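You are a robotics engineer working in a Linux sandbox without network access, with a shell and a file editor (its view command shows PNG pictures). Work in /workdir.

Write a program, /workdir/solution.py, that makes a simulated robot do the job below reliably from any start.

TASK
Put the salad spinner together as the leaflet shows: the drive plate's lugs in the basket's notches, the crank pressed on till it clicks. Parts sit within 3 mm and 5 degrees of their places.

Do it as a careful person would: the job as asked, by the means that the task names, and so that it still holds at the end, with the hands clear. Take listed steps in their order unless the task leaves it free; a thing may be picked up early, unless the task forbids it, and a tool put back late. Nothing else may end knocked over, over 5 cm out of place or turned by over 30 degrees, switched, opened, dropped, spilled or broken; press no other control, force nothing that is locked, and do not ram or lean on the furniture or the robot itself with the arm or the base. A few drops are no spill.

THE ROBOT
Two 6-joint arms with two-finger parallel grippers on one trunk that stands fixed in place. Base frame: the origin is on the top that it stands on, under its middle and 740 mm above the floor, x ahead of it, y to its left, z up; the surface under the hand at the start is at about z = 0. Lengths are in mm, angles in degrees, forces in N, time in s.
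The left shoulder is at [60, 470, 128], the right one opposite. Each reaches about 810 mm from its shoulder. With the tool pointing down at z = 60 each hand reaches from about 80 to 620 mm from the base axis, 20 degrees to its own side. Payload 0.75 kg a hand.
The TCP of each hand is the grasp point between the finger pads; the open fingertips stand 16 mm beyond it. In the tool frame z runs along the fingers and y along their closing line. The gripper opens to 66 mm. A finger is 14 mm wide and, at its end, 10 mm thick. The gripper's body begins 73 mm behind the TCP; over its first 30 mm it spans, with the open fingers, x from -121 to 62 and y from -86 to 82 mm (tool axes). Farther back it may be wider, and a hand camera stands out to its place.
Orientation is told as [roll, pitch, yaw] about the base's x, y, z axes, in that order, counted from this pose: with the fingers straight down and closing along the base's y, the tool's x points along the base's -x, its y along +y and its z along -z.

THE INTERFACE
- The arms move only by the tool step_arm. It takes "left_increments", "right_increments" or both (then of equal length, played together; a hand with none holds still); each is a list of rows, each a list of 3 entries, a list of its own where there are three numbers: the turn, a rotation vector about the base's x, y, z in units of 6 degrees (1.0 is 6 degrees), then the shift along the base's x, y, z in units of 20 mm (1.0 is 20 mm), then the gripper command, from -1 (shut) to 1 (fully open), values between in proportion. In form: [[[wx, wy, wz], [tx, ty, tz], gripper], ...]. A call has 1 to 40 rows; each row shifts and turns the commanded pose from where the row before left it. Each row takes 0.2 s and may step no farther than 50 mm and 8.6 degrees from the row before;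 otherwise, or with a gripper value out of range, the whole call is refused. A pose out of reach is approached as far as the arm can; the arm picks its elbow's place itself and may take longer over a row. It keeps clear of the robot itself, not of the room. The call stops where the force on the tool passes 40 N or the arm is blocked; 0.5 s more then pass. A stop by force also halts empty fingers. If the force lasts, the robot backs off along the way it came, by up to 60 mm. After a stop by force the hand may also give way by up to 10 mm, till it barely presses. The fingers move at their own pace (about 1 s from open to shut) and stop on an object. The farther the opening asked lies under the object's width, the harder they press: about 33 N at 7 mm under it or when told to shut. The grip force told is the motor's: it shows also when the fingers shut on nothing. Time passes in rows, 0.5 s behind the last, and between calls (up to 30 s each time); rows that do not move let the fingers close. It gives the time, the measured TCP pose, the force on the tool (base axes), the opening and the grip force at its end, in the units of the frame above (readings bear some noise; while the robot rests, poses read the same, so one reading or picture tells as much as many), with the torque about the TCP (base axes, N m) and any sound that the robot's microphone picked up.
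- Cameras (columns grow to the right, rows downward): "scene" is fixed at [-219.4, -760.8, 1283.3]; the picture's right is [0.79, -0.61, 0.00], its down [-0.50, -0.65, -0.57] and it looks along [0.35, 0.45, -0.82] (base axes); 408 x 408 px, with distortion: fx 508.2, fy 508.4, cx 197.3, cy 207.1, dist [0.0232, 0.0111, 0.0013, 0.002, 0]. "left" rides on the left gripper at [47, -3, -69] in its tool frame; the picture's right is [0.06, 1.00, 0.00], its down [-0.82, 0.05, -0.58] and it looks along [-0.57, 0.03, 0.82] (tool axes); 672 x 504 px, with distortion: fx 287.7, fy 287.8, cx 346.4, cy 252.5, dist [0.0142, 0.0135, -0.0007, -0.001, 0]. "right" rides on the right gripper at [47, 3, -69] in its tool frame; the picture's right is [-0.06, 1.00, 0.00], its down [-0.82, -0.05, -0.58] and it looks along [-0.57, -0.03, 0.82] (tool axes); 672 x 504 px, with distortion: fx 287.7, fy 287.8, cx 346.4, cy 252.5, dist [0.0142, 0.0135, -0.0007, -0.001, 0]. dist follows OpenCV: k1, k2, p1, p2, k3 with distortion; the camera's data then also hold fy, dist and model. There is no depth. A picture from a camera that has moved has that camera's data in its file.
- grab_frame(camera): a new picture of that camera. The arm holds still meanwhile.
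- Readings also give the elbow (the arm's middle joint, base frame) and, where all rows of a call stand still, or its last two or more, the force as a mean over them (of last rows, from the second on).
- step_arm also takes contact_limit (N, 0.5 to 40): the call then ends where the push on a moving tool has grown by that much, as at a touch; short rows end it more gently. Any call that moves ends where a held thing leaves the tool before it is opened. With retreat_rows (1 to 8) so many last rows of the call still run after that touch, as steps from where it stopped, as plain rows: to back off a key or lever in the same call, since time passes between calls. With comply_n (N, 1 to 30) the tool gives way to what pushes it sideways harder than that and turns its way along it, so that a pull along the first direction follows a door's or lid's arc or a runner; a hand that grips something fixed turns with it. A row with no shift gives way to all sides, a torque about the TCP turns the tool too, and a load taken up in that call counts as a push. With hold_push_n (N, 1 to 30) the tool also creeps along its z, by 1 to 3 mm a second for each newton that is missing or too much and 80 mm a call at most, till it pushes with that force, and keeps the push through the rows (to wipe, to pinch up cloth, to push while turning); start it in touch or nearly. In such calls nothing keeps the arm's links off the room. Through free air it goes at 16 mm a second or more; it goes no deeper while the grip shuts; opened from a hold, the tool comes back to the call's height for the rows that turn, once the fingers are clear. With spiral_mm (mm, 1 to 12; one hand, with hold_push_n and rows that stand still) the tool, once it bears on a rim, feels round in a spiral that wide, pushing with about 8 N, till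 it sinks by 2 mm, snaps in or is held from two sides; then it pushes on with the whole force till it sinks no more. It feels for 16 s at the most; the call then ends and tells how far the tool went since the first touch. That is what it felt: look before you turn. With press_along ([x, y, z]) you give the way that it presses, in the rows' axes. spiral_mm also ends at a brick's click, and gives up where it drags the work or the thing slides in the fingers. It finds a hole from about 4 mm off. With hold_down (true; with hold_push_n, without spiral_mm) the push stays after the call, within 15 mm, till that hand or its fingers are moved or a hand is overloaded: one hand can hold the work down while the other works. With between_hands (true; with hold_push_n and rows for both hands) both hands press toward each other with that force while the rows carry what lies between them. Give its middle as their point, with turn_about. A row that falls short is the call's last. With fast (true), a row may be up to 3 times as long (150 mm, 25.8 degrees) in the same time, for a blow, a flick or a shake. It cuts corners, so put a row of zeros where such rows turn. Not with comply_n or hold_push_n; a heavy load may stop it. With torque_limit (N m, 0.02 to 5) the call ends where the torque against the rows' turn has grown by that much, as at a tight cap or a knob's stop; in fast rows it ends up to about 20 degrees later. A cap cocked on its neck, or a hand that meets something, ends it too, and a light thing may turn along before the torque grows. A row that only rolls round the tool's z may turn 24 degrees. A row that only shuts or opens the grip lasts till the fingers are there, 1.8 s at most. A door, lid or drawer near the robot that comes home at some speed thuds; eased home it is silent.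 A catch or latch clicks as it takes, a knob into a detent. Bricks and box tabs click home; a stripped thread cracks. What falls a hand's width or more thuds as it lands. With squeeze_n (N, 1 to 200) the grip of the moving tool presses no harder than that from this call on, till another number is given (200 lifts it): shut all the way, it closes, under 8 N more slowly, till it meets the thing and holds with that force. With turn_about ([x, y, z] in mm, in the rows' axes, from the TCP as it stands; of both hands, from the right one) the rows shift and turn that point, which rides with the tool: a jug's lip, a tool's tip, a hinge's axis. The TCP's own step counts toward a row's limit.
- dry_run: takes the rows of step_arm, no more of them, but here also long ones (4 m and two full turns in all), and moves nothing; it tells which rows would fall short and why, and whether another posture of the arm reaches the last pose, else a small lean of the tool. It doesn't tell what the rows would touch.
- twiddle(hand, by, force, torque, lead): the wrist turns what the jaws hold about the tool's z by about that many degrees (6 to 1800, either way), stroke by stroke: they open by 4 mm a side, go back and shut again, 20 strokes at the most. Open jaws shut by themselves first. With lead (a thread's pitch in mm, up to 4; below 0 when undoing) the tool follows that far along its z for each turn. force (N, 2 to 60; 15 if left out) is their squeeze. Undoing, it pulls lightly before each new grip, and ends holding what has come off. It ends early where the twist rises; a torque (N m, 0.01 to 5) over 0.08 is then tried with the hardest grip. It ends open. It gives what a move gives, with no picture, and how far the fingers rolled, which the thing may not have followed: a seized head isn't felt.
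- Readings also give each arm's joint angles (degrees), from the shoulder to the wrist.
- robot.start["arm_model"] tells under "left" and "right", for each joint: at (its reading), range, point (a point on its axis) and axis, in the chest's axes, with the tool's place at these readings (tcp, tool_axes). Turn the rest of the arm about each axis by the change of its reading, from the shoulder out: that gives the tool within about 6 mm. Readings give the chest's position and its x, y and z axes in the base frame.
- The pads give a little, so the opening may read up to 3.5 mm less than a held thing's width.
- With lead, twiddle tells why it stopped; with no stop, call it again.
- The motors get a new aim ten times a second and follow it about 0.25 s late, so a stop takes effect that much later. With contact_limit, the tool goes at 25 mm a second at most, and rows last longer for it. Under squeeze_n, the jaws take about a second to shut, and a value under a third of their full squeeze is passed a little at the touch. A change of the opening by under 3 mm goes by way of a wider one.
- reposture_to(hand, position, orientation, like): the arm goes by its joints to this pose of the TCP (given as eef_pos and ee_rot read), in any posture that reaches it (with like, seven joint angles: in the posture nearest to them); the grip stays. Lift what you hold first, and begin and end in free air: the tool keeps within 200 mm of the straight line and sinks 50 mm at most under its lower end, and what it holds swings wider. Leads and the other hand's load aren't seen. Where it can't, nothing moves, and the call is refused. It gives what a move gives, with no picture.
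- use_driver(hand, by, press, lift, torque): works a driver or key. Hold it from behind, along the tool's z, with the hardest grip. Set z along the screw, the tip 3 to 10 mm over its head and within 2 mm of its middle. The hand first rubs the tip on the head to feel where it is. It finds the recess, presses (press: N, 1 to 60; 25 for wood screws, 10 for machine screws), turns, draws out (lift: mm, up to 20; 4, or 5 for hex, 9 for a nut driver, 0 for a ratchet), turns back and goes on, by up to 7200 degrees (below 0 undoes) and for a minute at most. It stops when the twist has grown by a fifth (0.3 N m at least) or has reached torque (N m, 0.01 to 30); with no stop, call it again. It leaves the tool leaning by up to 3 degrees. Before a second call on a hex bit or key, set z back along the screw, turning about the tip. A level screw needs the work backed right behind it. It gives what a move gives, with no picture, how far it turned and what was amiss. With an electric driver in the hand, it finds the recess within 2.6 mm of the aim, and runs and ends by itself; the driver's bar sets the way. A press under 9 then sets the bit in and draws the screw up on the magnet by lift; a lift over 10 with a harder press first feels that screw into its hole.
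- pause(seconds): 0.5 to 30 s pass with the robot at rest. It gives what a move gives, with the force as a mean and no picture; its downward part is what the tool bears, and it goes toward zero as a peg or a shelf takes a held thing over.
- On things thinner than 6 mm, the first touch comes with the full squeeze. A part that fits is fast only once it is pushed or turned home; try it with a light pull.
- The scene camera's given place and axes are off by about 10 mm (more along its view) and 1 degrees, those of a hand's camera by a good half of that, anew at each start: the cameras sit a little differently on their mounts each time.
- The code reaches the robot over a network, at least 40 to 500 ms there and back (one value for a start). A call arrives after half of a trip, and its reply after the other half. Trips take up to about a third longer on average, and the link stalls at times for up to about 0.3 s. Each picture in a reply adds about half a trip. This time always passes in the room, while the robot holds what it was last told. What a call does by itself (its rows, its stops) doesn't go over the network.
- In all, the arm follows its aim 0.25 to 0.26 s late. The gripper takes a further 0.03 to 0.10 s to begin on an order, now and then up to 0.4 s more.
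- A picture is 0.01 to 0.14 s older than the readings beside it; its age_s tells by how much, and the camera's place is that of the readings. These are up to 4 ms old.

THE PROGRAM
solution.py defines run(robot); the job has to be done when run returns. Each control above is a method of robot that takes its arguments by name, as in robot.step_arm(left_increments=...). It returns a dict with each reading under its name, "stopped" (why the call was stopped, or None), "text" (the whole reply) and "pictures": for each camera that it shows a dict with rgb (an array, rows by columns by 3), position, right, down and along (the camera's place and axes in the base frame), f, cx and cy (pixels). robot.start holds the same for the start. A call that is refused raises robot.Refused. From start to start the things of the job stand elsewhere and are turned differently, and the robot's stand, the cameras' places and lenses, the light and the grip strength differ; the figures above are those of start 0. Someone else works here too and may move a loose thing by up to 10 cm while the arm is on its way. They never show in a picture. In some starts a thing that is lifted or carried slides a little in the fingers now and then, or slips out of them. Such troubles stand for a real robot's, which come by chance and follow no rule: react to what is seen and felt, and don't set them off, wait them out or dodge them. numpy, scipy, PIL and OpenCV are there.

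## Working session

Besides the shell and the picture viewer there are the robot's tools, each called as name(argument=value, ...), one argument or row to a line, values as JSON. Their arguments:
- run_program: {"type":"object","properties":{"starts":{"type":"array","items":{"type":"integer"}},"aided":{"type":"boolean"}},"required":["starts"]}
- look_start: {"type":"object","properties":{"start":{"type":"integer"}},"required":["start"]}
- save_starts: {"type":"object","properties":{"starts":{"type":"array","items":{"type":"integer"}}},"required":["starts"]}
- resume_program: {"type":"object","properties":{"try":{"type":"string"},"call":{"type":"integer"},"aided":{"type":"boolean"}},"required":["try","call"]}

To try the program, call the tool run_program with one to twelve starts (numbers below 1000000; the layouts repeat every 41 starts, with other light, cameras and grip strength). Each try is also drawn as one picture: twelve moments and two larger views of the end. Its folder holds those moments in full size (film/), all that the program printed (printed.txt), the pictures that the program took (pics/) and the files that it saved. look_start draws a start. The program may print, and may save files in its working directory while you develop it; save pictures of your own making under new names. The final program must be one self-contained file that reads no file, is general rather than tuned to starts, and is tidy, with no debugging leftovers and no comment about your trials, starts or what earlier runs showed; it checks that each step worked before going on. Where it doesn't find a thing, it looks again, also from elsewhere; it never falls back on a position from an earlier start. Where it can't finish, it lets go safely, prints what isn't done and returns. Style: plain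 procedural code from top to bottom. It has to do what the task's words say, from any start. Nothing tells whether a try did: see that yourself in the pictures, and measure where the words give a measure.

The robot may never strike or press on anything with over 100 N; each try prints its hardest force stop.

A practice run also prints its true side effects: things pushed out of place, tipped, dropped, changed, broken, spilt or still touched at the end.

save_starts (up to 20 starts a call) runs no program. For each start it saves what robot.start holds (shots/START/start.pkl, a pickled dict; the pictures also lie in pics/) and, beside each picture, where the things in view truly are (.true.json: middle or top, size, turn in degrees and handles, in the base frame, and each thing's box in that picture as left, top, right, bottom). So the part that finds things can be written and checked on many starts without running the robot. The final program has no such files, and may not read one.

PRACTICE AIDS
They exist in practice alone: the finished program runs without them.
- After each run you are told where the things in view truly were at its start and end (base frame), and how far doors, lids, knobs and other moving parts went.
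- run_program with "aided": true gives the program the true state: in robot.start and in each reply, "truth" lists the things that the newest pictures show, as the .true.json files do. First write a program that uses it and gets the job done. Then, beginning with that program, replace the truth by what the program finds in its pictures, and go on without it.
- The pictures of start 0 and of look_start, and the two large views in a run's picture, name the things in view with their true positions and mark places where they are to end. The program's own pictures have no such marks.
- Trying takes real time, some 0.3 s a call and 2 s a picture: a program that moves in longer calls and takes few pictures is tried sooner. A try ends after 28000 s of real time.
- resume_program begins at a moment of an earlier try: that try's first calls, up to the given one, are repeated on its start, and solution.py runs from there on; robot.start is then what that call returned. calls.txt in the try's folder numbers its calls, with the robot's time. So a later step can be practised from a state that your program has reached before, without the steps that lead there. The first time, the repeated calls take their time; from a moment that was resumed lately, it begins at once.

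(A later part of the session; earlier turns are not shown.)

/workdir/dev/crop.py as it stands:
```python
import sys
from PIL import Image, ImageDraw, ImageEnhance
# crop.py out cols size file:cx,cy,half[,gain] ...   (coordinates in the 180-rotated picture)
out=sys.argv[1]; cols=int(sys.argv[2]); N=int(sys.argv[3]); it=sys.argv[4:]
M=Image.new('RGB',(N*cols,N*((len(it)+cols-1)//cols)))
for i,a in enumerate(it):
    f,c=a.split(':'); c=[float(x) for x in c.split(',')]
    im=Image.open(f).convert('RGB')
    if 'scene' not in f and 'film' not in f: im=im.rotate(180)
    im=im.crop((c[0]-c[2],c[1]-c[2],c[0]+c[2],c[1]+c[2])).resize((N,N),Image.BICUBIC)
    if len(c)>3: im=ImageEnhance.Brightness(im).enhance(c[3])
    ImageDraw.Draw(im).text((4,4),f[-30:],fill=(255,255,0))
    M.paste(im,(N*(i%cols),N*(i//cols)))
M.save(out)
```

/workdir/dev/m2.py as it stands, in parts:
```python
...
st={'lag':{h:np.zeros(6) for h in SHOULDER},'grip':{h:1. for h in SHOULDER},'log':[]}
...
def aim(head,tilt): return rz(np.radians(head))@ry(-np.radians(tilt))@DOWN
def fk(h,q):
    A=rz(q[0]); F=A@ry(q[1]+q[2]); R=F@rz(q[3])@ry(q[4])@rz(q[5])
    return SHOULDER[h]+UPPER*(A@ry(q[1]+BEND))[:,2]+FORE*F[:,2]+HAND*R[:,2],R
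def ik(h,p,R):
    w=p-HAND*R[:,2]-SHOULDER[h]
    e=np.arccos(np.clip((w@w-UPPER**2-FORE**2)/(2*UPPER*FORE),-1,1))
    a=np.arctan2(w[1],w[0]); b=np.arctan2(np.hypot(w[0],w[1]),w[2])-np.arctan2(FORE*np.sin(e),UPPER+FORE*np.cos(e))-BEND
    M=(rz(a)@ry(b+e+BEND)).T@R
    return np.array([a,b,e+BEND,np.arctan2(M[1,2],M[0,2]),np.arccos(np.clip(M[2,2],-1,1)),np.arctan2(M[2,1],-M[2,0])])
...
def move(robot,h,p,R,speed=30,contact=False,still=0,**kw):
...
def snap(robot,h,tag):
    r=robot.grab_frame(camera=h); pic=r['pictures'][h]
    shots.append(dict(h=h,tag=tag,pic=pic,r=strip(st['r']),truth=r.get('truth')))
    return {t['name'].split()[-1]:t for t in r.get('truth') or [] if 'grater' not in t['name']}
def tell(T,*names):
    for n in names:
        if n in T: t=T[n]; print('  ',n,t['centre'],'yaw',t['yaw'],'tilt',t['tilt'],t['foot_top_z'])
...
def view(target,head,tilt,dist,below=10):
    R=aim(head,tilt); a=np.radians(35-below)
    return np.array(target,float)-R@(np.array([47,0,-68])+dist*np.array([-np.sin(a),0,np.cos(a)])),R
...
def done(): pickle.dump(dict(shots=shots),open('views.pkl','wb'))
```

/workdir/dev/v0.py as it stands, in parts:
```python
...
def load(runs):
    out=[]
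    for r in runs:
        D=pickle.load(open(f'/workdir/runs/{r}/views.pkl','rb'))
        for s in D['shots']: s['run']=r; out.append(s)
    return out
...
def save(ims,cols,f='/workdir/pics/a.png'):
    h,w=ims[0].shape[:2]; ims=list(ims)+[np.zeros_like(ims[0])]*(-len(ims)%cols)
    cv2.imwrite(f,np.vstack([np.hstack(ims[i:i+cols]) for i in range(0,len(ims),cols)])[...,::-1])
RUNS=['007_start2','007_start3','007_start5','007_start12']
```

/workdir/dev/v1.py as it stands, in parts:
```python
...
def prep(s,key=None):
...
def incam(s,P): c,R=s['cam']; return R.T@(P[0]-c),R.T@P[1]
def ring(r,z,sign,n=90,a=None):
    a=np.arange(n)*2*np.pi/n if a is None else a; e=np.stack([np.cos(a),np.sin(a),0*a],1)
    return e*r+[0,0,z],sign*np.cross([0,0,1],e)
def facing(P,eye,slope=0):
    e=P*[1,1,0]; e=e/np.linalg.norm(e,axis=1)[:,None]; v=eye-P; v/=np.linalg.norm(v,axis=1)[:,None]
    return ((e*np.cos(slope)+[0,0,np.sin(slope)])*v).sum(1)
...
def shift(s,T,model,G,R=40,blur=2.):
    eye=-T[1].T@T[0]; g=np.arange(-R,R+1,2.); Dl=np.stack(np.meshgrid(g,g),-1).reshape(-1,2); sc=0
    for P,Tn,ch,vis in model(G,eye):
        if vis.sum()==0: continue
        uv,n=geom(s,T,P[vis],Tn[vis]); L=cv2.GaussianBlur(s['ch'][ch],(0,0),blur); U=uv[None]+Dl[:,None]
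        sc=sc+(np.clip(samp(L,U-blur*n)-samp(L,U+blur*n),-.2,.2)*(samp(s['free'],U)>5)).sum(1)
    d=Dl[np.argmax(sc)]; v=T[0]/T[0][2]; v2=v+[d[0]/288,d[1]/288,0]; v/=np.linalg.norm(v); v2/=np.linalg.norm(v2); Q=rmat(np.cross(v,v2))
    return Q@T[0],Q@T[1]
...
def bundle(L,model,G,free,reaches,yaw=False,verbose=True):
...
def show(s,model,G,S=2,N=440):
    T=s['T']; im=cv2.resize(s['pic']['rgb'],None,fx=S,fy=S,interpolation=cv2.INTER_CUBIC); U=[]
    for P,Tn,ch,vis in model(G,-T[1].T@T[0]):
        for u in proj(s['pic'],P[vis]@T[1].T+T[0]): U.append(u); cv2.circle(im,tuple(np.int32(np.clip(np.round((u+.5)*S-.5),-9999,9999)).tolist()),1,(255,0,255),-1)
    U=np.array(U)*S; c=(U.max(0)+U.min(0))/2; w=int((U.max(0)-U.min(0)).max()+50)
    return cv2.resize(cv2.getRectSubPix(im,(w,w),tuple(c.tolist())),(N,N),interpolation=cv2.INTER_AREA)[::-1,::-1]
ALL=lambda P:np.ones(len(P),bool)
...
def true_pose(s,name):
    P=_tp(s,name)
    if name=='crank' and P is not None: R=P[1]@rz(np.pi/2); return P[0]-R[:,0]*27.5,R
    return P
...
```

View /workdir/pics/a.png

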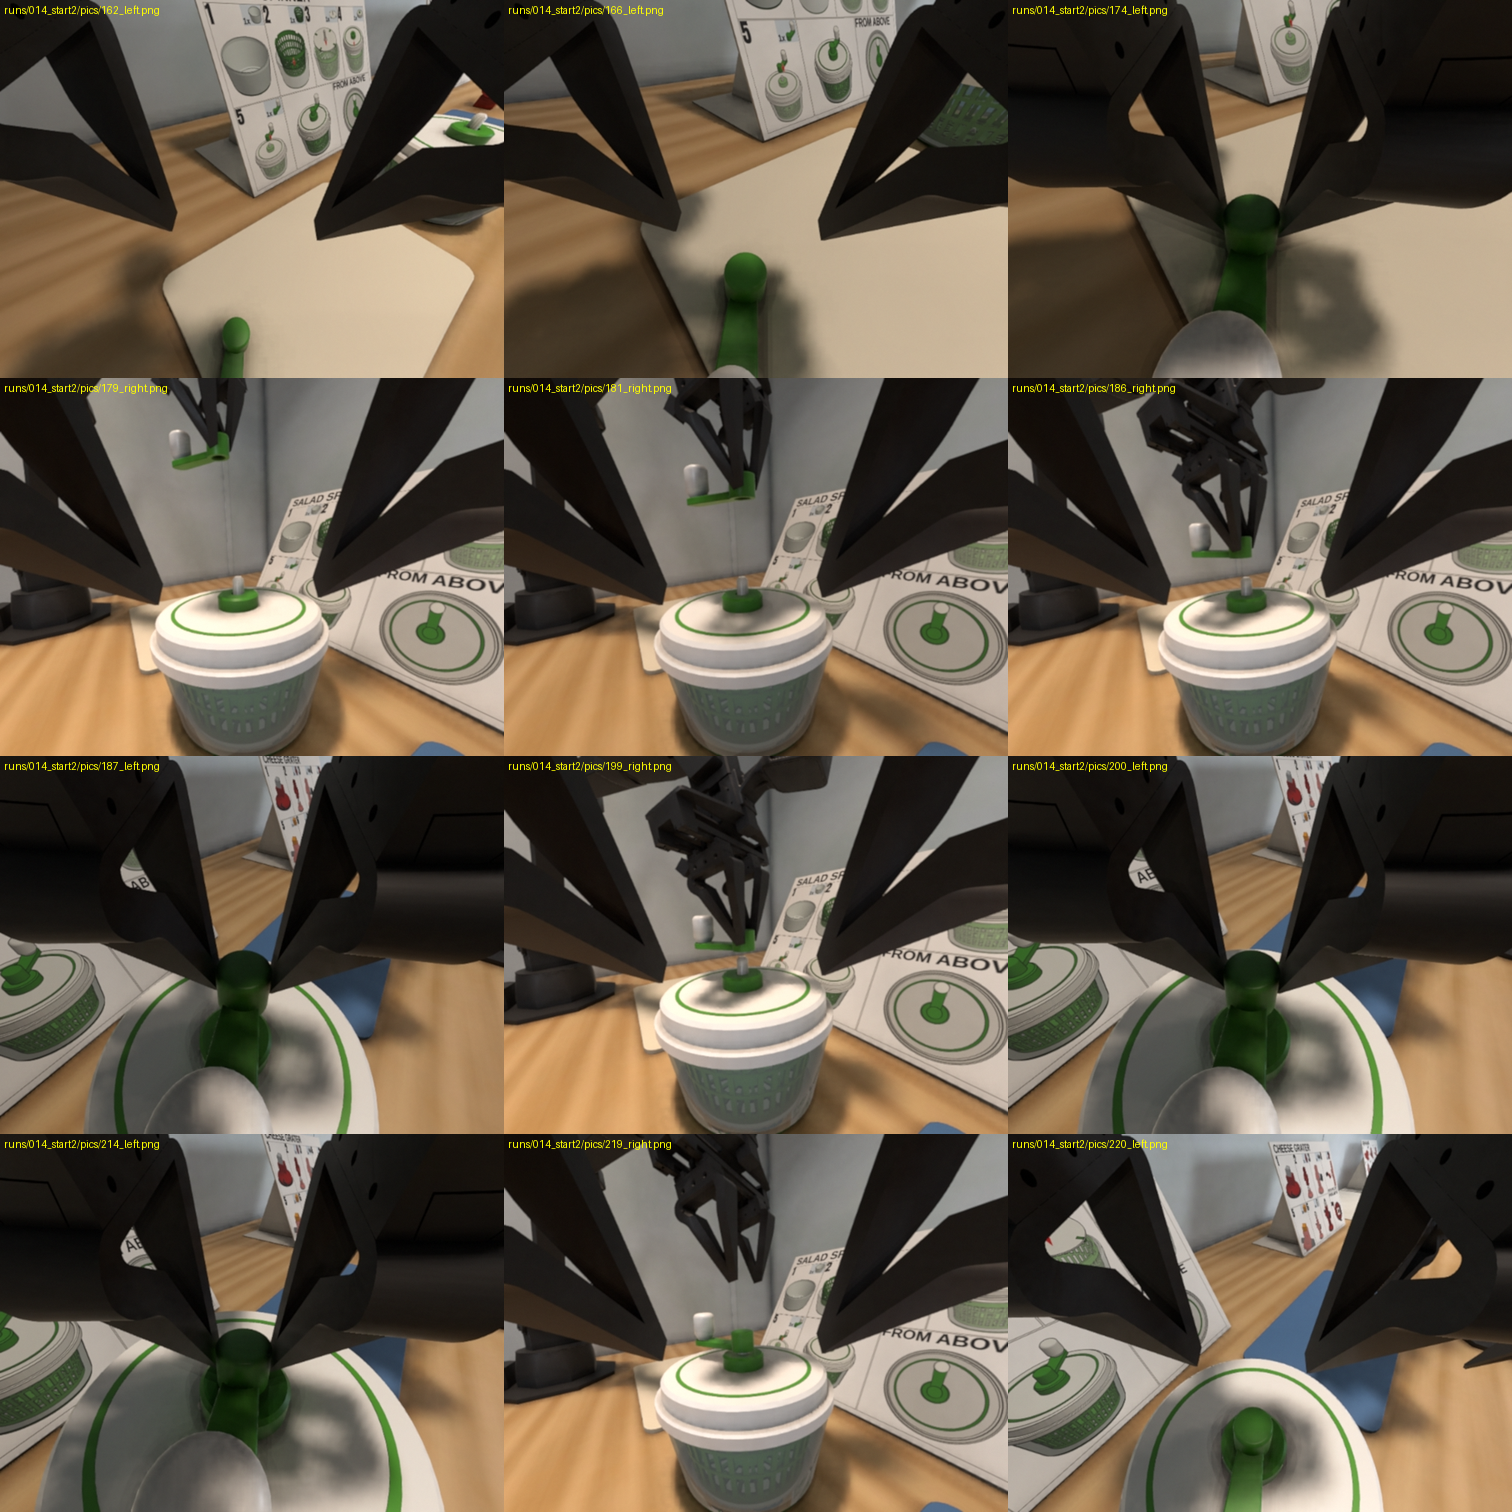

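```bash
cd /workdir; python3 dev/crop.py pics/a.png 3 500 runs/014_start2/pics/181_right.png:290,135,65,1.3 runs/014_start2/pics/219_right.png:300,280,65,1.3 runs/014_start2/pics/179_right.png:270,90,55,1.5 runs/014_start2/pics/174_left.png:325,380,130,2.2 runs/012_start2/pics/123_left.png:345,130,130,1.3 runs/011_start2/pics/068_left.png:385,60,120,1.3 runs/012_start2/pics/156_right.png:320,330,130 runs/012_start2/pics/117_right.png:320,300,110,1.3 runs/011_start2/pics/056_right.png:320,360,70,1.1
```

```text
(no output)
```

View /workdir/pics/a.png

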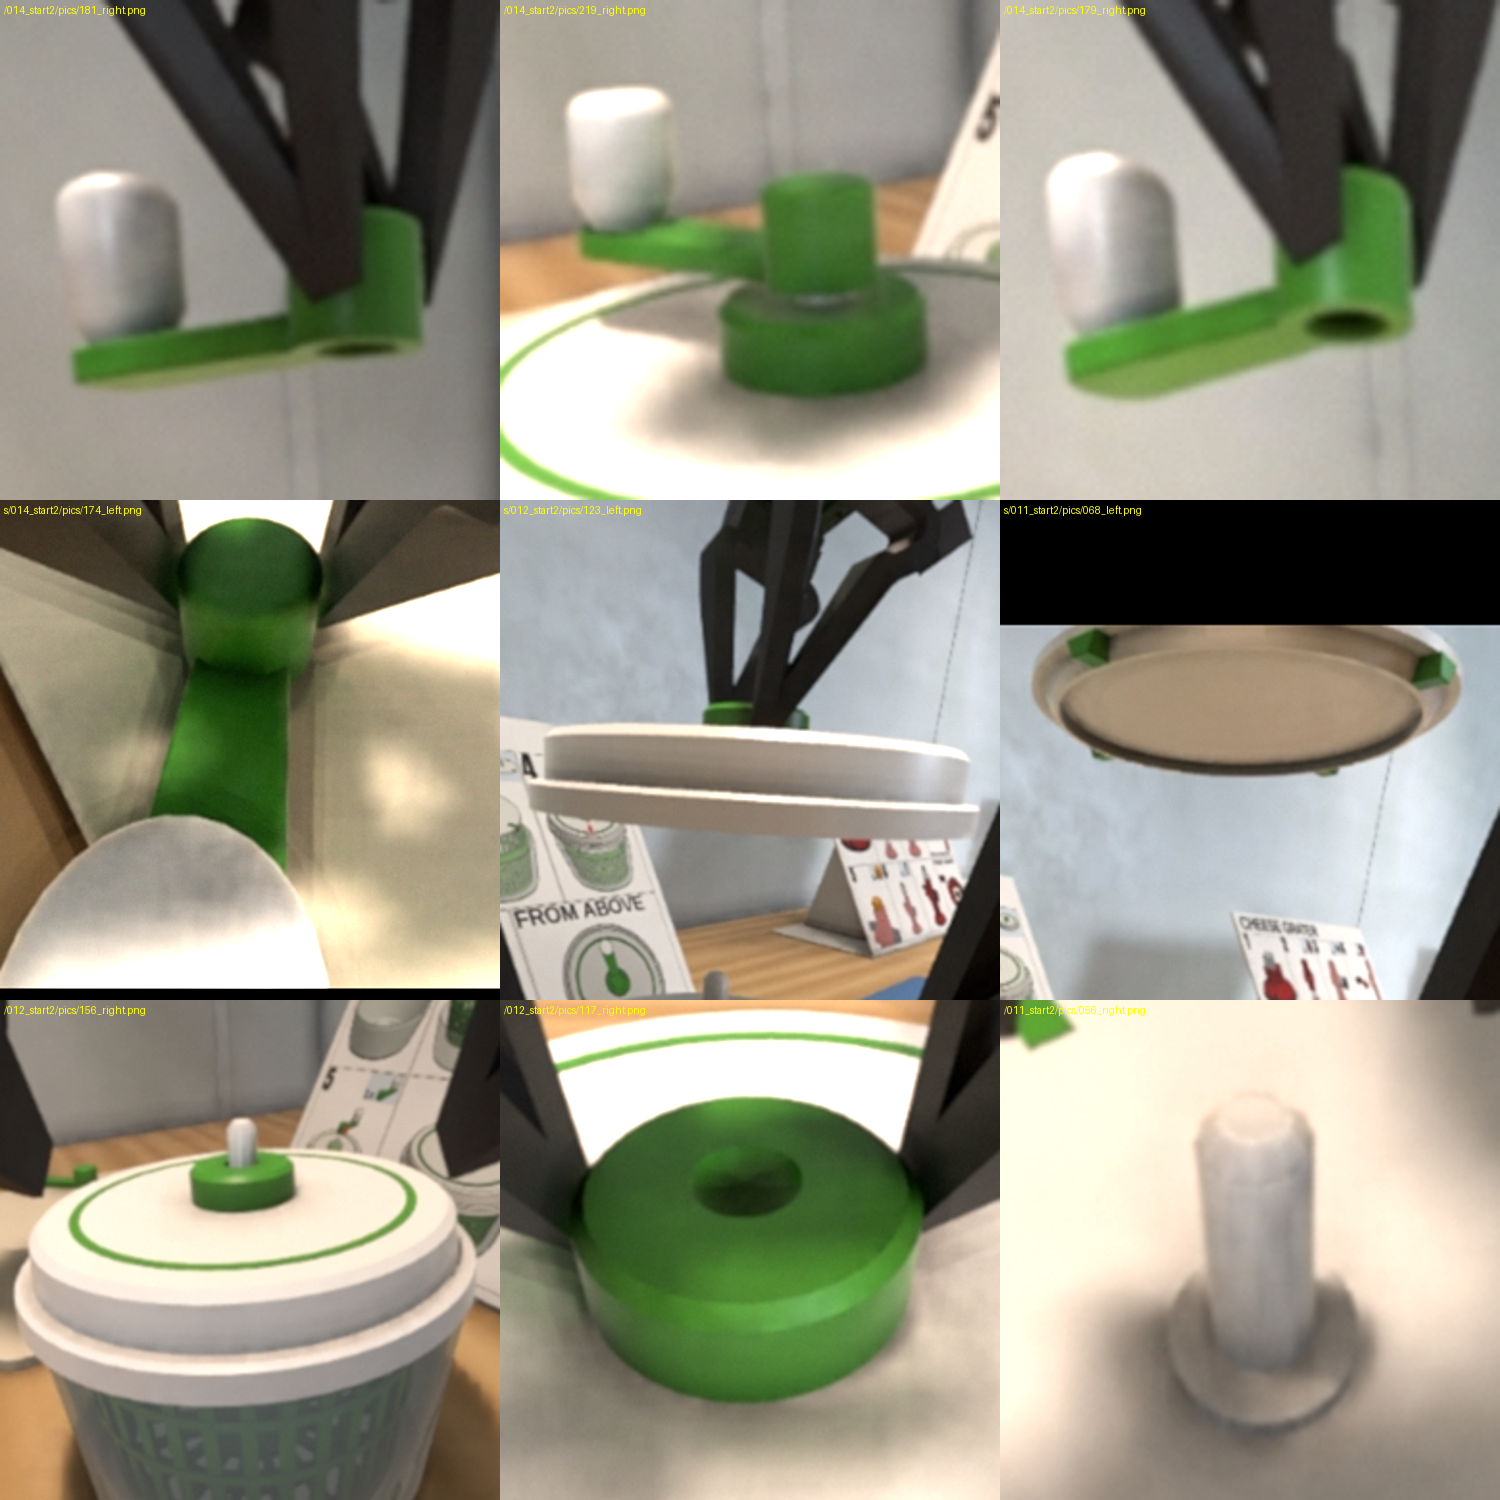

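```bash
cd /workdir; df -h . | tail -1; cat > dev/v2.py <<'E'
from v1 import *
import v1
OFF={'right':np.radians([-0.08,0.47,-0.6,-0.11,1.0,2.8]),'left':np.radians([1.1,-0.1,-0.15,-1.5,0.9,-3.6])}
def prep2(s):
    prep(s); h=s['h']
    if s['run'].endswith('start2'):
        p,R=fk(h,ik(h,*s['tool'])+OFF[h]); s['cam']=(p+R@s['mount'][0],R@s['mount'][1])
    f=s['f']; s['ch']['white']=.5*np.log(f.min(2)+20)+1.5*(f.min(2)+10)/(f.max(2)+10)
def outline(x,r,z0,z1,eye,n=36,bt=0,bb=0,r0=None):
    c=np.array([x,0,0]); e=eye-c; r0=r if r0 is None else r0
    P1,T1=ring(r,z1-bt,1,n); P2,_=ring(r-bt,z1,1,n); P1=np.where((facing(P1,e,np.pi/4)<0)[:,None],P2,P1)
    P0,T0=ring(r0,z0+bb,1,n); P2,_=ring(r0-bb,z0,1,n); P0=np.where((facing(P0,e,-np.pi/4)>0)[:,None],P2,P0)
    k=(r-r0)/(z1-z0); sl=-np.arctan(k)
    b=np.arctan2(e[1],e[0]); d=np.arccos(np.clip((r0+k*(e[2]-z0))/np.hypot(e[0],e[1]),-1,1))
    S=[];TS=[]
    for sg in (1,-1):
        u=np.array([np.cos(b+sg*d),np.sin(b+sg*d),0])
        for z in np.linspace(z0+bb+1.5,z1-bt-1.5,6): S.append(u*(r0+k*(z-z0))+[0,0,z]); TS.append(sg*(u*k+[0,0,1]))
    return np.vstack([P1,P0,S])+c,np.vstack([T1,T0,TS]),np.r_[facing(P1,e,sl)<-.05,facing(P0,e,sl)>.05,[d>.4]*12]
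def crank(G,eye):
    def hits(P,which):
        v=P-eye; v/=np.linalg.norm(v,axis=1)[:,None]; Q=P[:,None]+v[:,None]*np.arange(-50,50,1.)[None,:,None]; x,y,z=np.moveaxis(Q,-1,0); m=1.
        I={'h':(np.hypot(x,y)<G['rh']+m)&(z>-m)&(z<G['zh']+m),'a':(x>0)&(x<G['L']+8)&(np.abs(y)<G['w']+m)&(z>-m)&(z<G['za']+m),'k':(np.hypot(x-G['L'],y)<G['rk']+m)&(z>G['za'])&(z<38+m)}
        return np.any([I[k].any(1) for k in which],0)
    o=[]
    P,T,v=outline(0,G['rh'],0,G['zh'],eye,bt=G['bh']); o.append((P,T,'green',v&~hits(P,'ak')))
    P,T,v=outline(G['L'],G['rk'],G['zk'],38,eye,bt=G['bk']); o.append((P,T,'white',v&~hits(P,'h')))
    P=np.array([[x,sg*G['w'],G['za'] if sg*eye[1]<G['w'] else 0] for sg in (1,-1) for x in np.linspace(14,54,14)]); T=np.array([[-sg,0,0] for sg in (1,-1) for x in range(14)],float)
    o.append((P,T,'green',~hits(P,'hk')))
    return o
def lid(G,eye):
    o=[]
    for r,z,sg,n in ((G['ro'],G['zr'],1,90),(G['ri'],G['zr'],-1,90)):
        P,T=ring(r,z,sg,n); o.append((P,T,'green',ALL(P)))
    P,T,v=outline(0,G['rh'],G['zb'],42,eye,bt=G['bt']); o.append((P,T,'green',v))
    P,T=ring(91,0,1,60); o.append((P,T,'white',facing(P,eye)>0.05))
    P,T=ring(G['r2'],G['z2'],1,60); o.append((P,T,'white',facing(P,eye)<-.5))
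    return o
def plate(G,eye):
    o=v1.plate(G,eye)
    P,T,v=outline(0,G['rs'],12,46,eye,n=12,bt=2); o.append((P,T,'white',v&False))
    return o
def basket(G,eye):
    o=v1.basket(G,eye)
    P,T,v=outline(0,G['rt'],0,74,eye,n=60,r0=G['r0']); v[:60]=False; o.append((P,T,'green',v&(np.arange(len(v))<120)));  o.append((P,T,'green',v&(np.arange(len(v))>=120)))
    return o
def get(runs,nm,tags):
    L=[s for s in load(runs) if s['tag'] in tags and s['truth'] and true_pose(s,nm) is not None]
    for s in L:
        prep2(s); P=true_pose(s,nm); t=[t for t in s['truth'] if t['name'].endswith(nm) and 'grater' not in t['name']][0]; P[0][2]=t['centre'][2]-t['size'][2]/2; s['P']=P; s['T']=incam(s,P)
    return L
def report(L):
    for s in L:
        c,R=s['cam']; W=R@s['T'][1]; print(s['run'],s['h'][0],s['tag'],'tilt',np.degrees(np.cross([0,0,1],W[:,2]))[:2],'pos',c+R@s['T'][0]-s['P'][0],'dep',s['T'][0][2].round())
E
cat > dev/t.py <<'E'
from v2 import *
G=dict(rh=12,zh=22,bh=1,L=56,w=8,za=6,rk=11,zk=10,bk=2.5)
L=get(['007_start2','007_start3','007_start5'],'crank',['crank'])
for s in L: s['T']=shift(s,s['T'],crank,G,40)
L2=get(['014_start2'],'crank',['crank','crank0','press']); L2=[L2[i] for i in (1,2,3,4,6,8,10,17,18)]
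L+=L2
G=bundle(L,crank,G,[],[8,5,4,3],yaw=True)
G=bundle(L,crank,G,['zh','bh','L','w','za','rk','zk','bk','rh'],[3,3,2,2],yaw=True)
report(L)
save([show(s,crank,G,3,300) for s in L[::2][:6]+L2],5)
E
python3 dev/t.py
```

```text
/dev/vda        252G  2.8G   79G   4% /
{'rh': 12.0, 'zh': 22.0, 'bh': 1.0, 'L': 56.0, 'w': 8.0, 'za': 6.0, 'rk': 11.0, 'zk': 10.0, 'bk': 2.5}
[0 n770 mad0.33 in0.81] [1 n823 mad0.38 in0.75] [2 n520 mad0.75 in0.57]
inl [72 66 68 60 62 57 65 62 54 67 66 60 67 61 70 54 93 41 34 31 57 58 57 56 82 21]
{'rh': 11.67, 'zh': 21.4, 'bh': 1.19, 'L': 54.24, 'w': 9.23, 'za': 5.71, 'rk': 11.52, 'zk': 7.62, 'bk': 3.23}
[0 n725 mad0.18 in0.92] [1 n681 mad0.22 in0.89] [2 n517 mad0.47 in0.80]
inl [78 74 63 74 58 58 63 74 79 71 61 71 56 70 72 54 89 45 35 31 72 78 75 72 87 28]
007_start2 l crank tilt [1.89 0.6 ] pos [-5.22  0.61  3.82] dep 281.0
007_start2 l crank tilt [3.9  3.22] pos [-2.69  1.99  3.56] dep 285.0
007_start2 l crank tilt [2.   0.33] pos [-3.76  0.56  3.49] dep 288.0
007_start2 l crank tilt [3.3  1.21] pos [-2.69  1.35  3.37] dep 298.0
007_start2 l crank tilt [0.63 0.16] pos [-3.31  0.5   3.12] dep 295.0
007_start2 l crank tilt [1.75 1.8 ] pos [-5.27  1.76  3.91] dep 314.0
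007_start2 l crank tilt [2.05 0.89] pos [-3.37  1.73  3.18] dep 259.0
007_start2 l crank tilt [1.62 0.96] pos [-3.48  1.73  2.02] dep 229.0
007_start3 l crank tilt [-0.24  3.67] pos [-11.19  -2.21  -0.08] dep 290.0
007_start3 l crank tilt [-2.83  0.61] pos [-7.05 -9.59  1.26] dep 289.0
007_start3 l crank tilt [0.42 2.75] pos [ -6.81 -10.02   1.64] dep 297.0
007_start3 l crank tilt [-3.1   2.93] pos [-11.36  -7.85  -2.12] dep 321.0
007_start3 l crank tilt [-3.44  0.14] pos [-5.86 -9.57  0.7 ] dep 262.0
007_start3 l crank tilt [-1.81  1.17] pos [-6.83 -5.15 -0.45] dep 231.0
007_start3 l crank tilt [0.47 1.78] pos [-5.87 -5.92  0.42] dep 226.0
007_start3 l crank tilt [4.03 6.74] pos [-10.46  -5.9    7.19] dep 284.0
007_start5 l crank tilt [-0.36  3.41] pos [10.38 -0.87 -3.4 ] dep 298.0
014_start2 l crank tilt [-0.11 -1.23] pos [-1.    2.25 -0.59] dep 133.0
014_start2 l crank tilt [ 0.93 -0.65] pos [-2.08  2.52  0.32] dep 103.0
014_start2 l crank tilt [ 0.57 -0.7 ] pos [-1.63  2.27  0.21] dep 103.0
014_start2 r crank tilt [ 0.34 -2.02] pos [ 3.77  5.03 -4.4 ] dep 230.0
014_start2 r crank tilt [-0.69  0.55] pos [ 2.13  2.84 -4.13] dep 231.0
014_start2 r crank tilt [-0.61  0.06] pos [ 3.95  6.01 -4.61] dep 233.0
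014_start2 r press tilt [-0.59  0.5 ] pos [ 3.28  4.29 -5.02] dep 236.0
014_start2 r crank0 tilt [ 2.33 -0.15] pos [ 7.6  12.04 -7.78] dep 246.0
014_start2 l crank0 tilt [4.42 5.09] pos [  3.62  -0.97 -10.82] dep 149.0
```

View /workdir/pics/a.png

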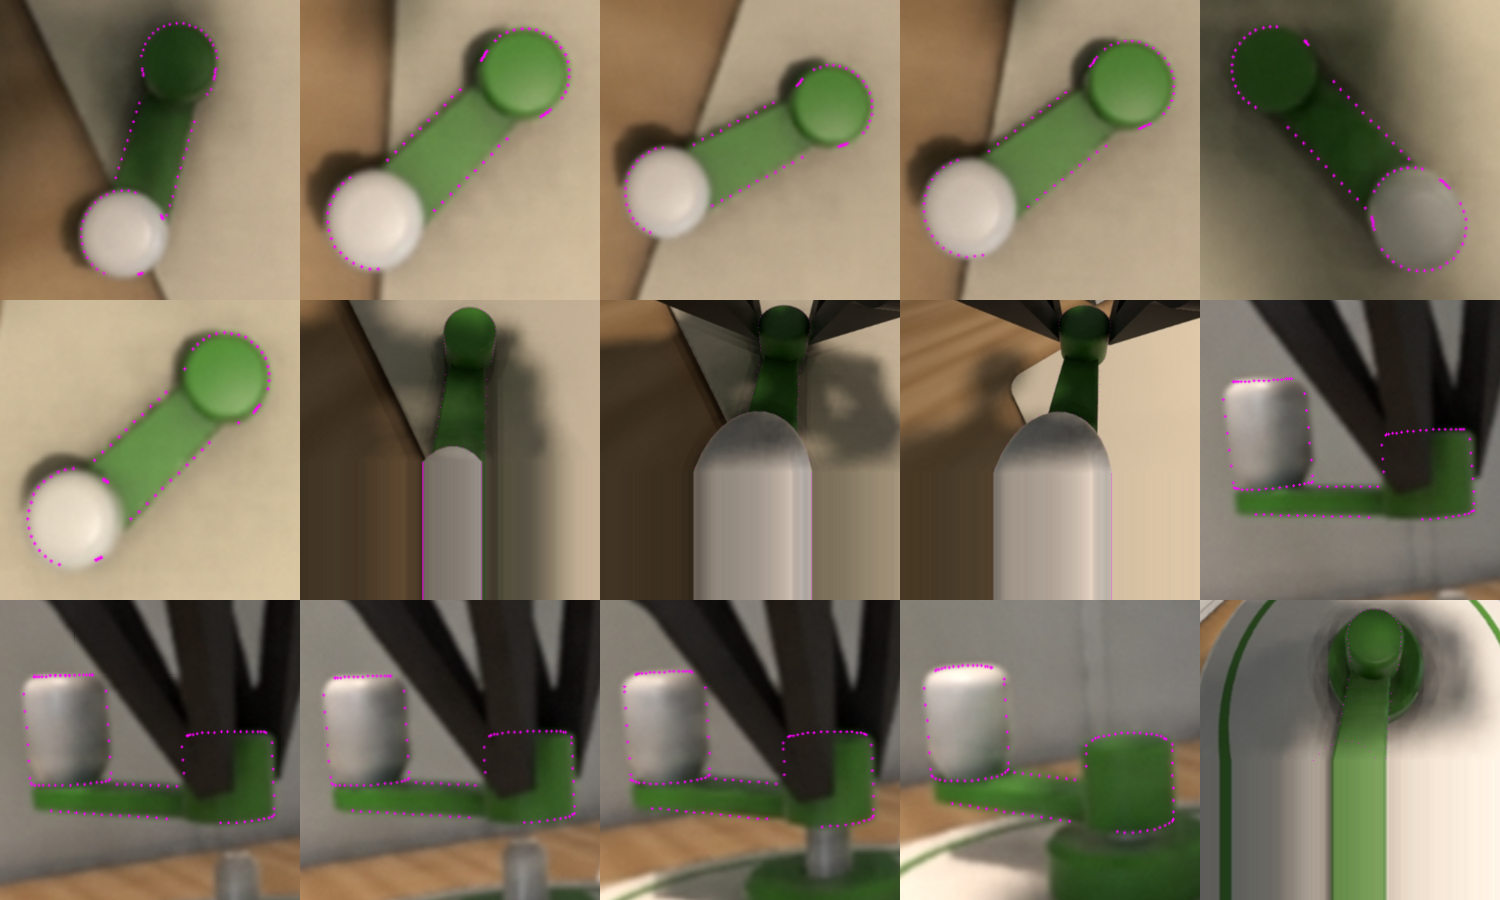

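```bash
cd /workdir; python3 - <<'E'
s=open('dev/v2.py').read()
s=s.replace("P=np.array([[x,sg*G['w'],G['za'] if sg*eye[1]<G['w'] else 0] for","P=np.array([[x,sg*(G['w']+G['tp']*(54-x)/40),G['za'] if sg*eye[1]<G['w'] else 0] for")
s=s.replace("38,eye,bt=G['bk']); o.append((P,T,'white',v&~hits(P,'h')))","G['zt'],eye,bt=G['bk']); v[36:72]=False; o.append((P,T,'white',v&~hits(P,'h')))")
open('dev/v2.py','w').write(s)
E
cat > dev/t.py <<'E'
from v2 import *
G=dict(rh=12,zh=22,bh=1,L=56,w=8,tp=1.5,za=6,rk=11,zk=11,bk=2.5,zt=38)
L=get(['007_start2','007_start3','007_start5'],'crank',['crank'])
for s in L: s['T']=shift(s,s['T'],crank,G,40)
L2=get(['014_start2'],'crank',['crank','crank0','press']); L2=[L2[i] for i in (1,2,3,4,6,8,17)]
for s in L2[3:]: s['T']=shift(s,s['T'],crank,G,8,1.)
L+=L2
G=bundle(L,crank,G,[],[8,5,4,3],yaw=True)
G=bundle(L,crank,G,['zh','bh','L','w','tp','za','rk','bk','zt'],[3,3,2,2,2],yaw=True)
report(L[:8]+L2)
save([show(s,crank,G,3,300) for s in L[::2][:6]+L2[3:]],5)
print('LID')
G=dict(ro=70.2,ri=66.3,zr=28.3,rh=22,zb=28.3,bt=2,r2=84,z2=28)
L=get(['007_start2','007_start3'],'lid',['lid'])
for s in L: s['T']=shift(s,s['T'],lid,G,40)
L2=get(['012_start2','014_start2'],'lid',['pre','lift','over','in','down','free','side','lid0'])
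for s in L2: s['T']=shift(s,s['T'],lid,G,10,1.)
G=bundle(L+L2,lid,G,[],[8,5,4,3])
G=bundle(L+L2,lid,G,['ro','ri','zr','zb','bt','r2','z2'],[3,3,2,2,2])
report(L[:6]+L2)
E
python3 dev/t.py
```

```text
{'rh': 12.0, 'zh': 22.0, 'bh': 1.0, 'L': 56.0, 'w': 8.0, 'tp': 1.5, 'za': 6.0, 'rk': 11.0, 'zk': 11.0, 'bk': 2.5, 'zt': 38.0}
[0 n748 mad0.26 in0.89] [1 n537 mad0.27 in0.83] [2 n494 mad0.70 in0.62]
inl [70 54 58 57 57 68 55 61 65 64 66 65 59 59 67 47 79 42 38 32 60 61 53 80]
{'rh': 12.0, 'zh': 20.62, 'bh': 0.09, 'L': 55.66, 'w': 10.97, 'tp': -2.2, 'za': 4.37, 'rk': 11.72, 'zk': 11.0, 'bk': -0.16, 'zt': 37.72}
[0 n562 mad0.18 in0.93] [1 n509 mad0.21 in0.92] [2 n508 mad0.20 in0.93]
inl [73 63 56 53 57 55 63 75 66 61 64 57 65 70 73 58 83 49 42 37 54 58 52 81]
007_start2 l crank tilt [1.91 0.35] pos [-3.85  0.12 -3.5 ] dep 289.0
007_start2 l crank tilt [ 0.77 -0.23] pos [-1.15  1.13 -6.36] dep 295.0
007_start2 l crank tilt [3.9  1.99] pos [-4.31  1.66  2.87] dep 289.0
007_start2 l crank tilt [6.56 4.14] pos [-3.48  2.46 -1.96] dep 303.0
007_start2 l crank tilt [4.25 2.16] pos [-4.26  2.32  4.35] dep 293.0
007_start2 l crank tilt [3.31 3.79] pos [-5.9   2.66  3.33] dep 314.0
007_start2 l crank tilt [2.46 0.52] pos [-2.71  1.61 -1.39] dep 264.0
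007_start2 l crank tilt [1.95 0.55] pos [-2.26  1.56 -4.37] dep 236.0
014_start2 l crank tilt [-1.34 -2.99] pos [ 1.64  0.25 -5.58] dep 139.0
014_start2 l crank tilt [ 0.31 -2.17] pos [-0.15  1.05 -2.24] dep 106.0
014_start2 l crank tilt [-0.82 -2.26] pos [ 0.88  0.28 -2.91] dep 107.0
014_start2 r crank tilt [ 1.78 -4.44] pos [ 4.09  6.19 -4.19] dep 231.0
014_start2 r crank tilt [ 1.15 -2.52] pos [ 4.33  6.33 -4.39] dep 235.0
014_start2 r crank tilt [ 3.29 -3.78] pos [10.89 17.29 -6.04] dep 247.0
014_start2 r crank0 tilt [ 3.93 -3.69] pos [10.33 16.44 -8.8 ] dep 251.0
LID
{'ro': 70.2, 'ri': 66.3, 'zr': 28.3, 'rh': 22.0, 'zb': 28.3, 'bt': 2.0, 'r2': 84.0, 'z2': 28.0}
[0 n2270 mad0.13 in0.99] [1 n2229 mad0.13 in0.99] [2 n1174 mad0.16 in0.94] [3 n168 mad0.12 in0.89] [4 n429 mad1.28 in0.32]
inl [215 193 224 203 211 204 228 202 221 182 229 192 200 201 212 211 153 116 163 120 182 122 206 201 205 214 212 154 224 229]
{'ro': 70.3, 'ri': 66.38, 'zr': 28.42, 'rh': 22.0, 'zb': 28.36, 'bt': 1.68, 'r2': 82.54, 'z2': 27.75}
[0 n2262 mad0.11 in0.98] [1 n2227 mad0.13 in0.99] [2 n1170 mad0.13 in0.96] [3 n167 mad0.14 in0.95] [4 n408 mad0.21 in0.95]
inl [222 192 224 203 228 210 234 202 233 182 232 212 215 214 228 229 182 137 163 134 182 133 205 209 211 216 218 182 228 229]
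007_start2 r lid tilt [0.04 0.29] pos [-1.24  0.14 -2.17] dep 254.0
007_start2 r lid tilt [-0.15  0.26] pos [-1.13 -0.63 -2.04] dep 221.0
007_start2 r lid tilt [0.23 0.05] pos [-0.26  0.38 -2.4 ] dep 289.0
007_start2 r lid tilt [0.27 0.58] pos [-1.81  0.25 -2.34] dep 293.0
007_start2 r lid tilt [0.13 0.07] pos [-0.97  0.1  -2.68] dep 249.0
007_start2 r lid tilt [0.36 0.15] pos [-1.15  0.51 -1.55] dep 215.0
012_start2 r pre tilt [-0.07  0.2 ] pos [-0.22 -0.44 -1.4 ] dep 127.0
012_start2 r lift tilt [-0.1 -0.2] pos [ 0.42 -0.62 -1.14] dep 107.0
012_start2 l over tilt [ 1.22 -1.75] pos [ 1.42 -3.24 -2.59] dep 256.0
012_start2 r over tilt [-0.34 -0.46] pos [-0.04  0.4  -4.85] dep 107.0
012_start2 l in tilt [ 1.51 -1.89] pos [ 1.54 -2.61 -2.17] dep 261.0
012_start2 r in tilt [-0.05 -0.56] pos [ 0.09  0.06 -4.43] dep 107.0
012_start2 l down tilt [ 0.86 -1.75] pos [ 2.12 -2.41 -2.27] dep 267.0
012_start2 l down tilt [ 1.24 -1.83] pos [ 2.37 -2.01 -2.48] dep 268.0
012_start2 l down tilt [ 1.53 -1.76] pos [ 2.43 -1.92 -3.12] dep 270.0
012_start2 l down tilt [ 1.69 -1.93] pos [ 2.06 -1.45 -2.45] dep 273.0
012_start2 l down tilt [ 1.68 -2.12] pos [ 2.09 -1.69 -3.23] dep 273.0
012_start2 r free tilt [-2.58 -0.45] pos [-0.4  -1.04 -5.62] dep 150.0
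012_start2 r side tilt [-2.51 -0.58] pos [ 1.96  0.85 -4.72] dep 238.0
014_start2 r lid0 tilt [-1.4  -0.59] pos [ 1.68  1.2  -4.19] dep 238.0
```

View /workdir/pics/a.png

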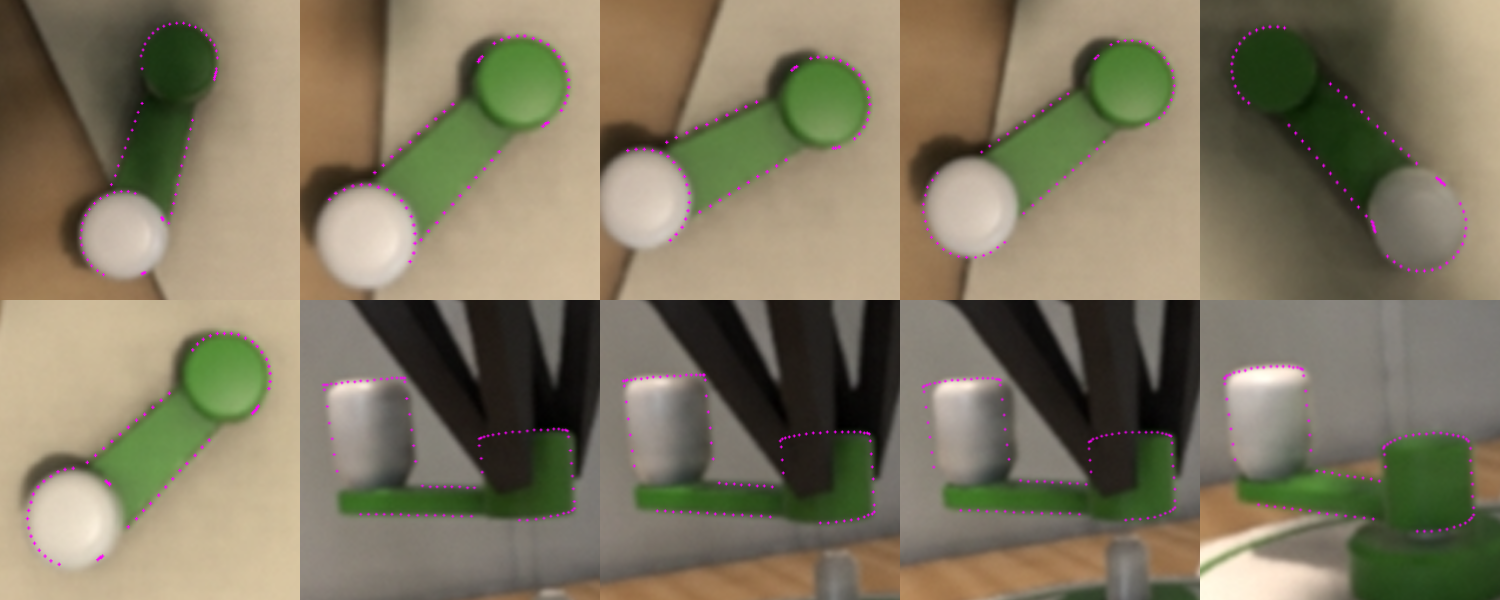

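```bash
cd /workdir; cat > dev/eF.py <<'E'
OFF['right']=np.radians([-0.08,0.47,-0.6,-0.11,1.0,2.8]); OFF['left']=np.radians([1.1,-0.1,-0.15,-1.5,0.9,-3.6])
def run(robot):
    st['r']=robot.start
    ck=np.array([294,423,22.])
    move(robot,'left',np.array([300,400,230]),aim(-10,0))
    for head,tilt,d in ((20,-20,170),(45,-10,160),(60,10,150),(75,30,150),(45,35,150),(10,20,150),(-10,0,150),(-30,-20,170),(-40,15,150)):
        p,R=view(ck,head,tilt,d,22); print(p,np.degrees(ik('left',p,R)))
        move(robot,'left',p,R,still=3); tell(snap(robot,'left','crank'),'crank')
    done()
E
cat dev/m2.py dev/eF.py > solution.py; python3 - <<'E'
exec(open('/workdir/dev/m2.py').read())
for head,tilt,d in ((20,-20,170),(45,-10,160),(60,10,150),(75,30,150),(45,35,150),(10,20,150),(-10,0,150),(-30,-20,170),(-40,15,150)):
    p,R=view(np.array([294,423,22.]),head,tilt,d,22); print(p,np.degrees(ik('left',p,R)))
E
```

```text
[333.1 437.2 110.8] [ -1.6   1.3 114.   -7.3  83.5 -19.6]
[312.5 441.5 106.7] [ -0.8  -9.9 125.7  -7.6  71.4 -43. ]
[293.7 422.6 101.3] [-19.7 -18.5 134.9  11.1  62.2 -84.8]
[286.9 396.3  96.3] [ -40.2   -8.9  132.1   28.3   72.8 -127.6]
[270.  399.   93.6] [ -49.7  -19.8  145.1   39.4   64.2 -115.4]
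[279.9 420.5 100. ] [-21.9 -31.8 146.8  13.9  48.7 -39.6]
[307.1 420.7 100.2] [-11.3 -14.4 130.8   0.   63.6  -1.3]
[330.  402.2 110.8] [-17.2   2.5 112.4   4.4  84.6  11.6]
[288.3 427.8 100.9] [ -2.7 -26.8 142.2 -11.3  53.1  43.2]
```

run_program(
  starts=[2],
  aided=true,
)

```text
start 2: the program ran to its end; ended at 27 s after 19 calls; force stops 0; side effects: none; picture: runs/015_start2/film.png
truly, at the start (base frame, mm): spinner bowl middle [302.0, 27.0, 43.0], turned -86.0 degrees; spinner basket middle [335.0, 242.0, 52.0], turned 4.0 degrees; drive plate middle [306.0, -170.0, 31.0], turned -94.0 degrees; spinner lid middle [296.0, -452.0, 29.0], turned -175.0 degrees; spinner crank middle [294.0, 423.0, 27.0], turned 48.0 degrees; cream cutting board middle [307.0, 287.0, 4.0], turned -90.0 degrees; blue cutting board middle [310.0, -295.0, 4.0], turned -90.0 degrees; salad spinner leaflet middle [560.0, 63.0, 133.0], turned -87.0 degrees
truly, at the end (base frame, mm): spinner bowl middle [302.0, 27.0, 43.0], turned -86.0 degrees; spinner basket middle [335.0, 242.0, 52.0], turned 4.0 degrees; drive plate middle [306.0, -170.0, 31.0], turned -94.0 degrees; spinner lid middle [296.0, -452.0, 29.0], turned -175.0 degrees; spinner crank middle [294.0, 423.0, 27.0], turned 48.0 degrees; cream cutting board middle [307.0, 287.0, 4.0], turned -90.0 degrees; blue cutting board middle [310.0, -295.0, 4.0], turned -90.0 degrees; salad spinner leaflet middle [560.0, 63.0, 133.0], turned -87.0 degrees
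[333.1 437.2 110.8] [ -1.6   1.3 114.   -7.3  83.5 -19.6]
   crank [294.0, 423.0, 27.0] yaw 48.0 tilt 0 [8.0, 46.0]
[312.5 441.5 106.7] [ -0.8  -9.9 125.7  -7.6  71.4 -43. ]
   crank [294.0, 423.0, 27.0] yaw 48.0 tilt 0 [8.0, 46.0]
[293.7 422.6 101.3] [-19.7 -18.5 134.9  11.1  62.2 -84.8]
   crank [294.0, 423.0, 27.0] yaw 48.0 tilt 0 [8.0, 46.0]
[286.9 396.3  96.3] [ -40.2   -8.9  132.1   28.3   72.8 -127.6]
   crank [294.0, 423.0, 27.0] yaw 48.0 tilt 0 [8.0, 46.0]
[270.  399.   93.6] [ -49.7  -19.8  145.1   39.4   64.2 -115.4]
   crank [294.0, 423.0, 27.0] yaw 48.0 tilt 0 [8.0, 46.0]
[279.9 420.5 100. ] [-21.9 -31.8 146.8  13.9  48.7 -39.6]
   crank [294.0, 423.0, 27.0] yaw 48.0 tilt 0 [8.0, 46.0]
[307.1 420.7 100.2] [-11.3 -14.4 130.8   0.   63.6  -1.3]
   crank [294.0, 423.0, 27.0] yaw 48.0 tilt 0 [8.0, 46.0]
[330.  402.2 110.8] [-17.2   2.5 112.4   4.4  84.6  11.6]
   crank [294.0, 423.0, 27.0] yaw 48.0 tilt 0 [8.0, 46.0]
[288.3 427.8 100.9] [ -2.7 -26.8 142.2 -11.3  53.1  43.2]
   crank [294.0, 423.0, 27.0] yaw 48.0 tilt 0 [8.0, 46.0]
```

```bash
cd /workdir; python3 dev/crop.py pics/a.png 3 500 $(for f in $(ls runs/015_start2/pics/*left.png | tail -9); do echo $f:330,370,125,1.4; done)
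```

```text
(no output)
```

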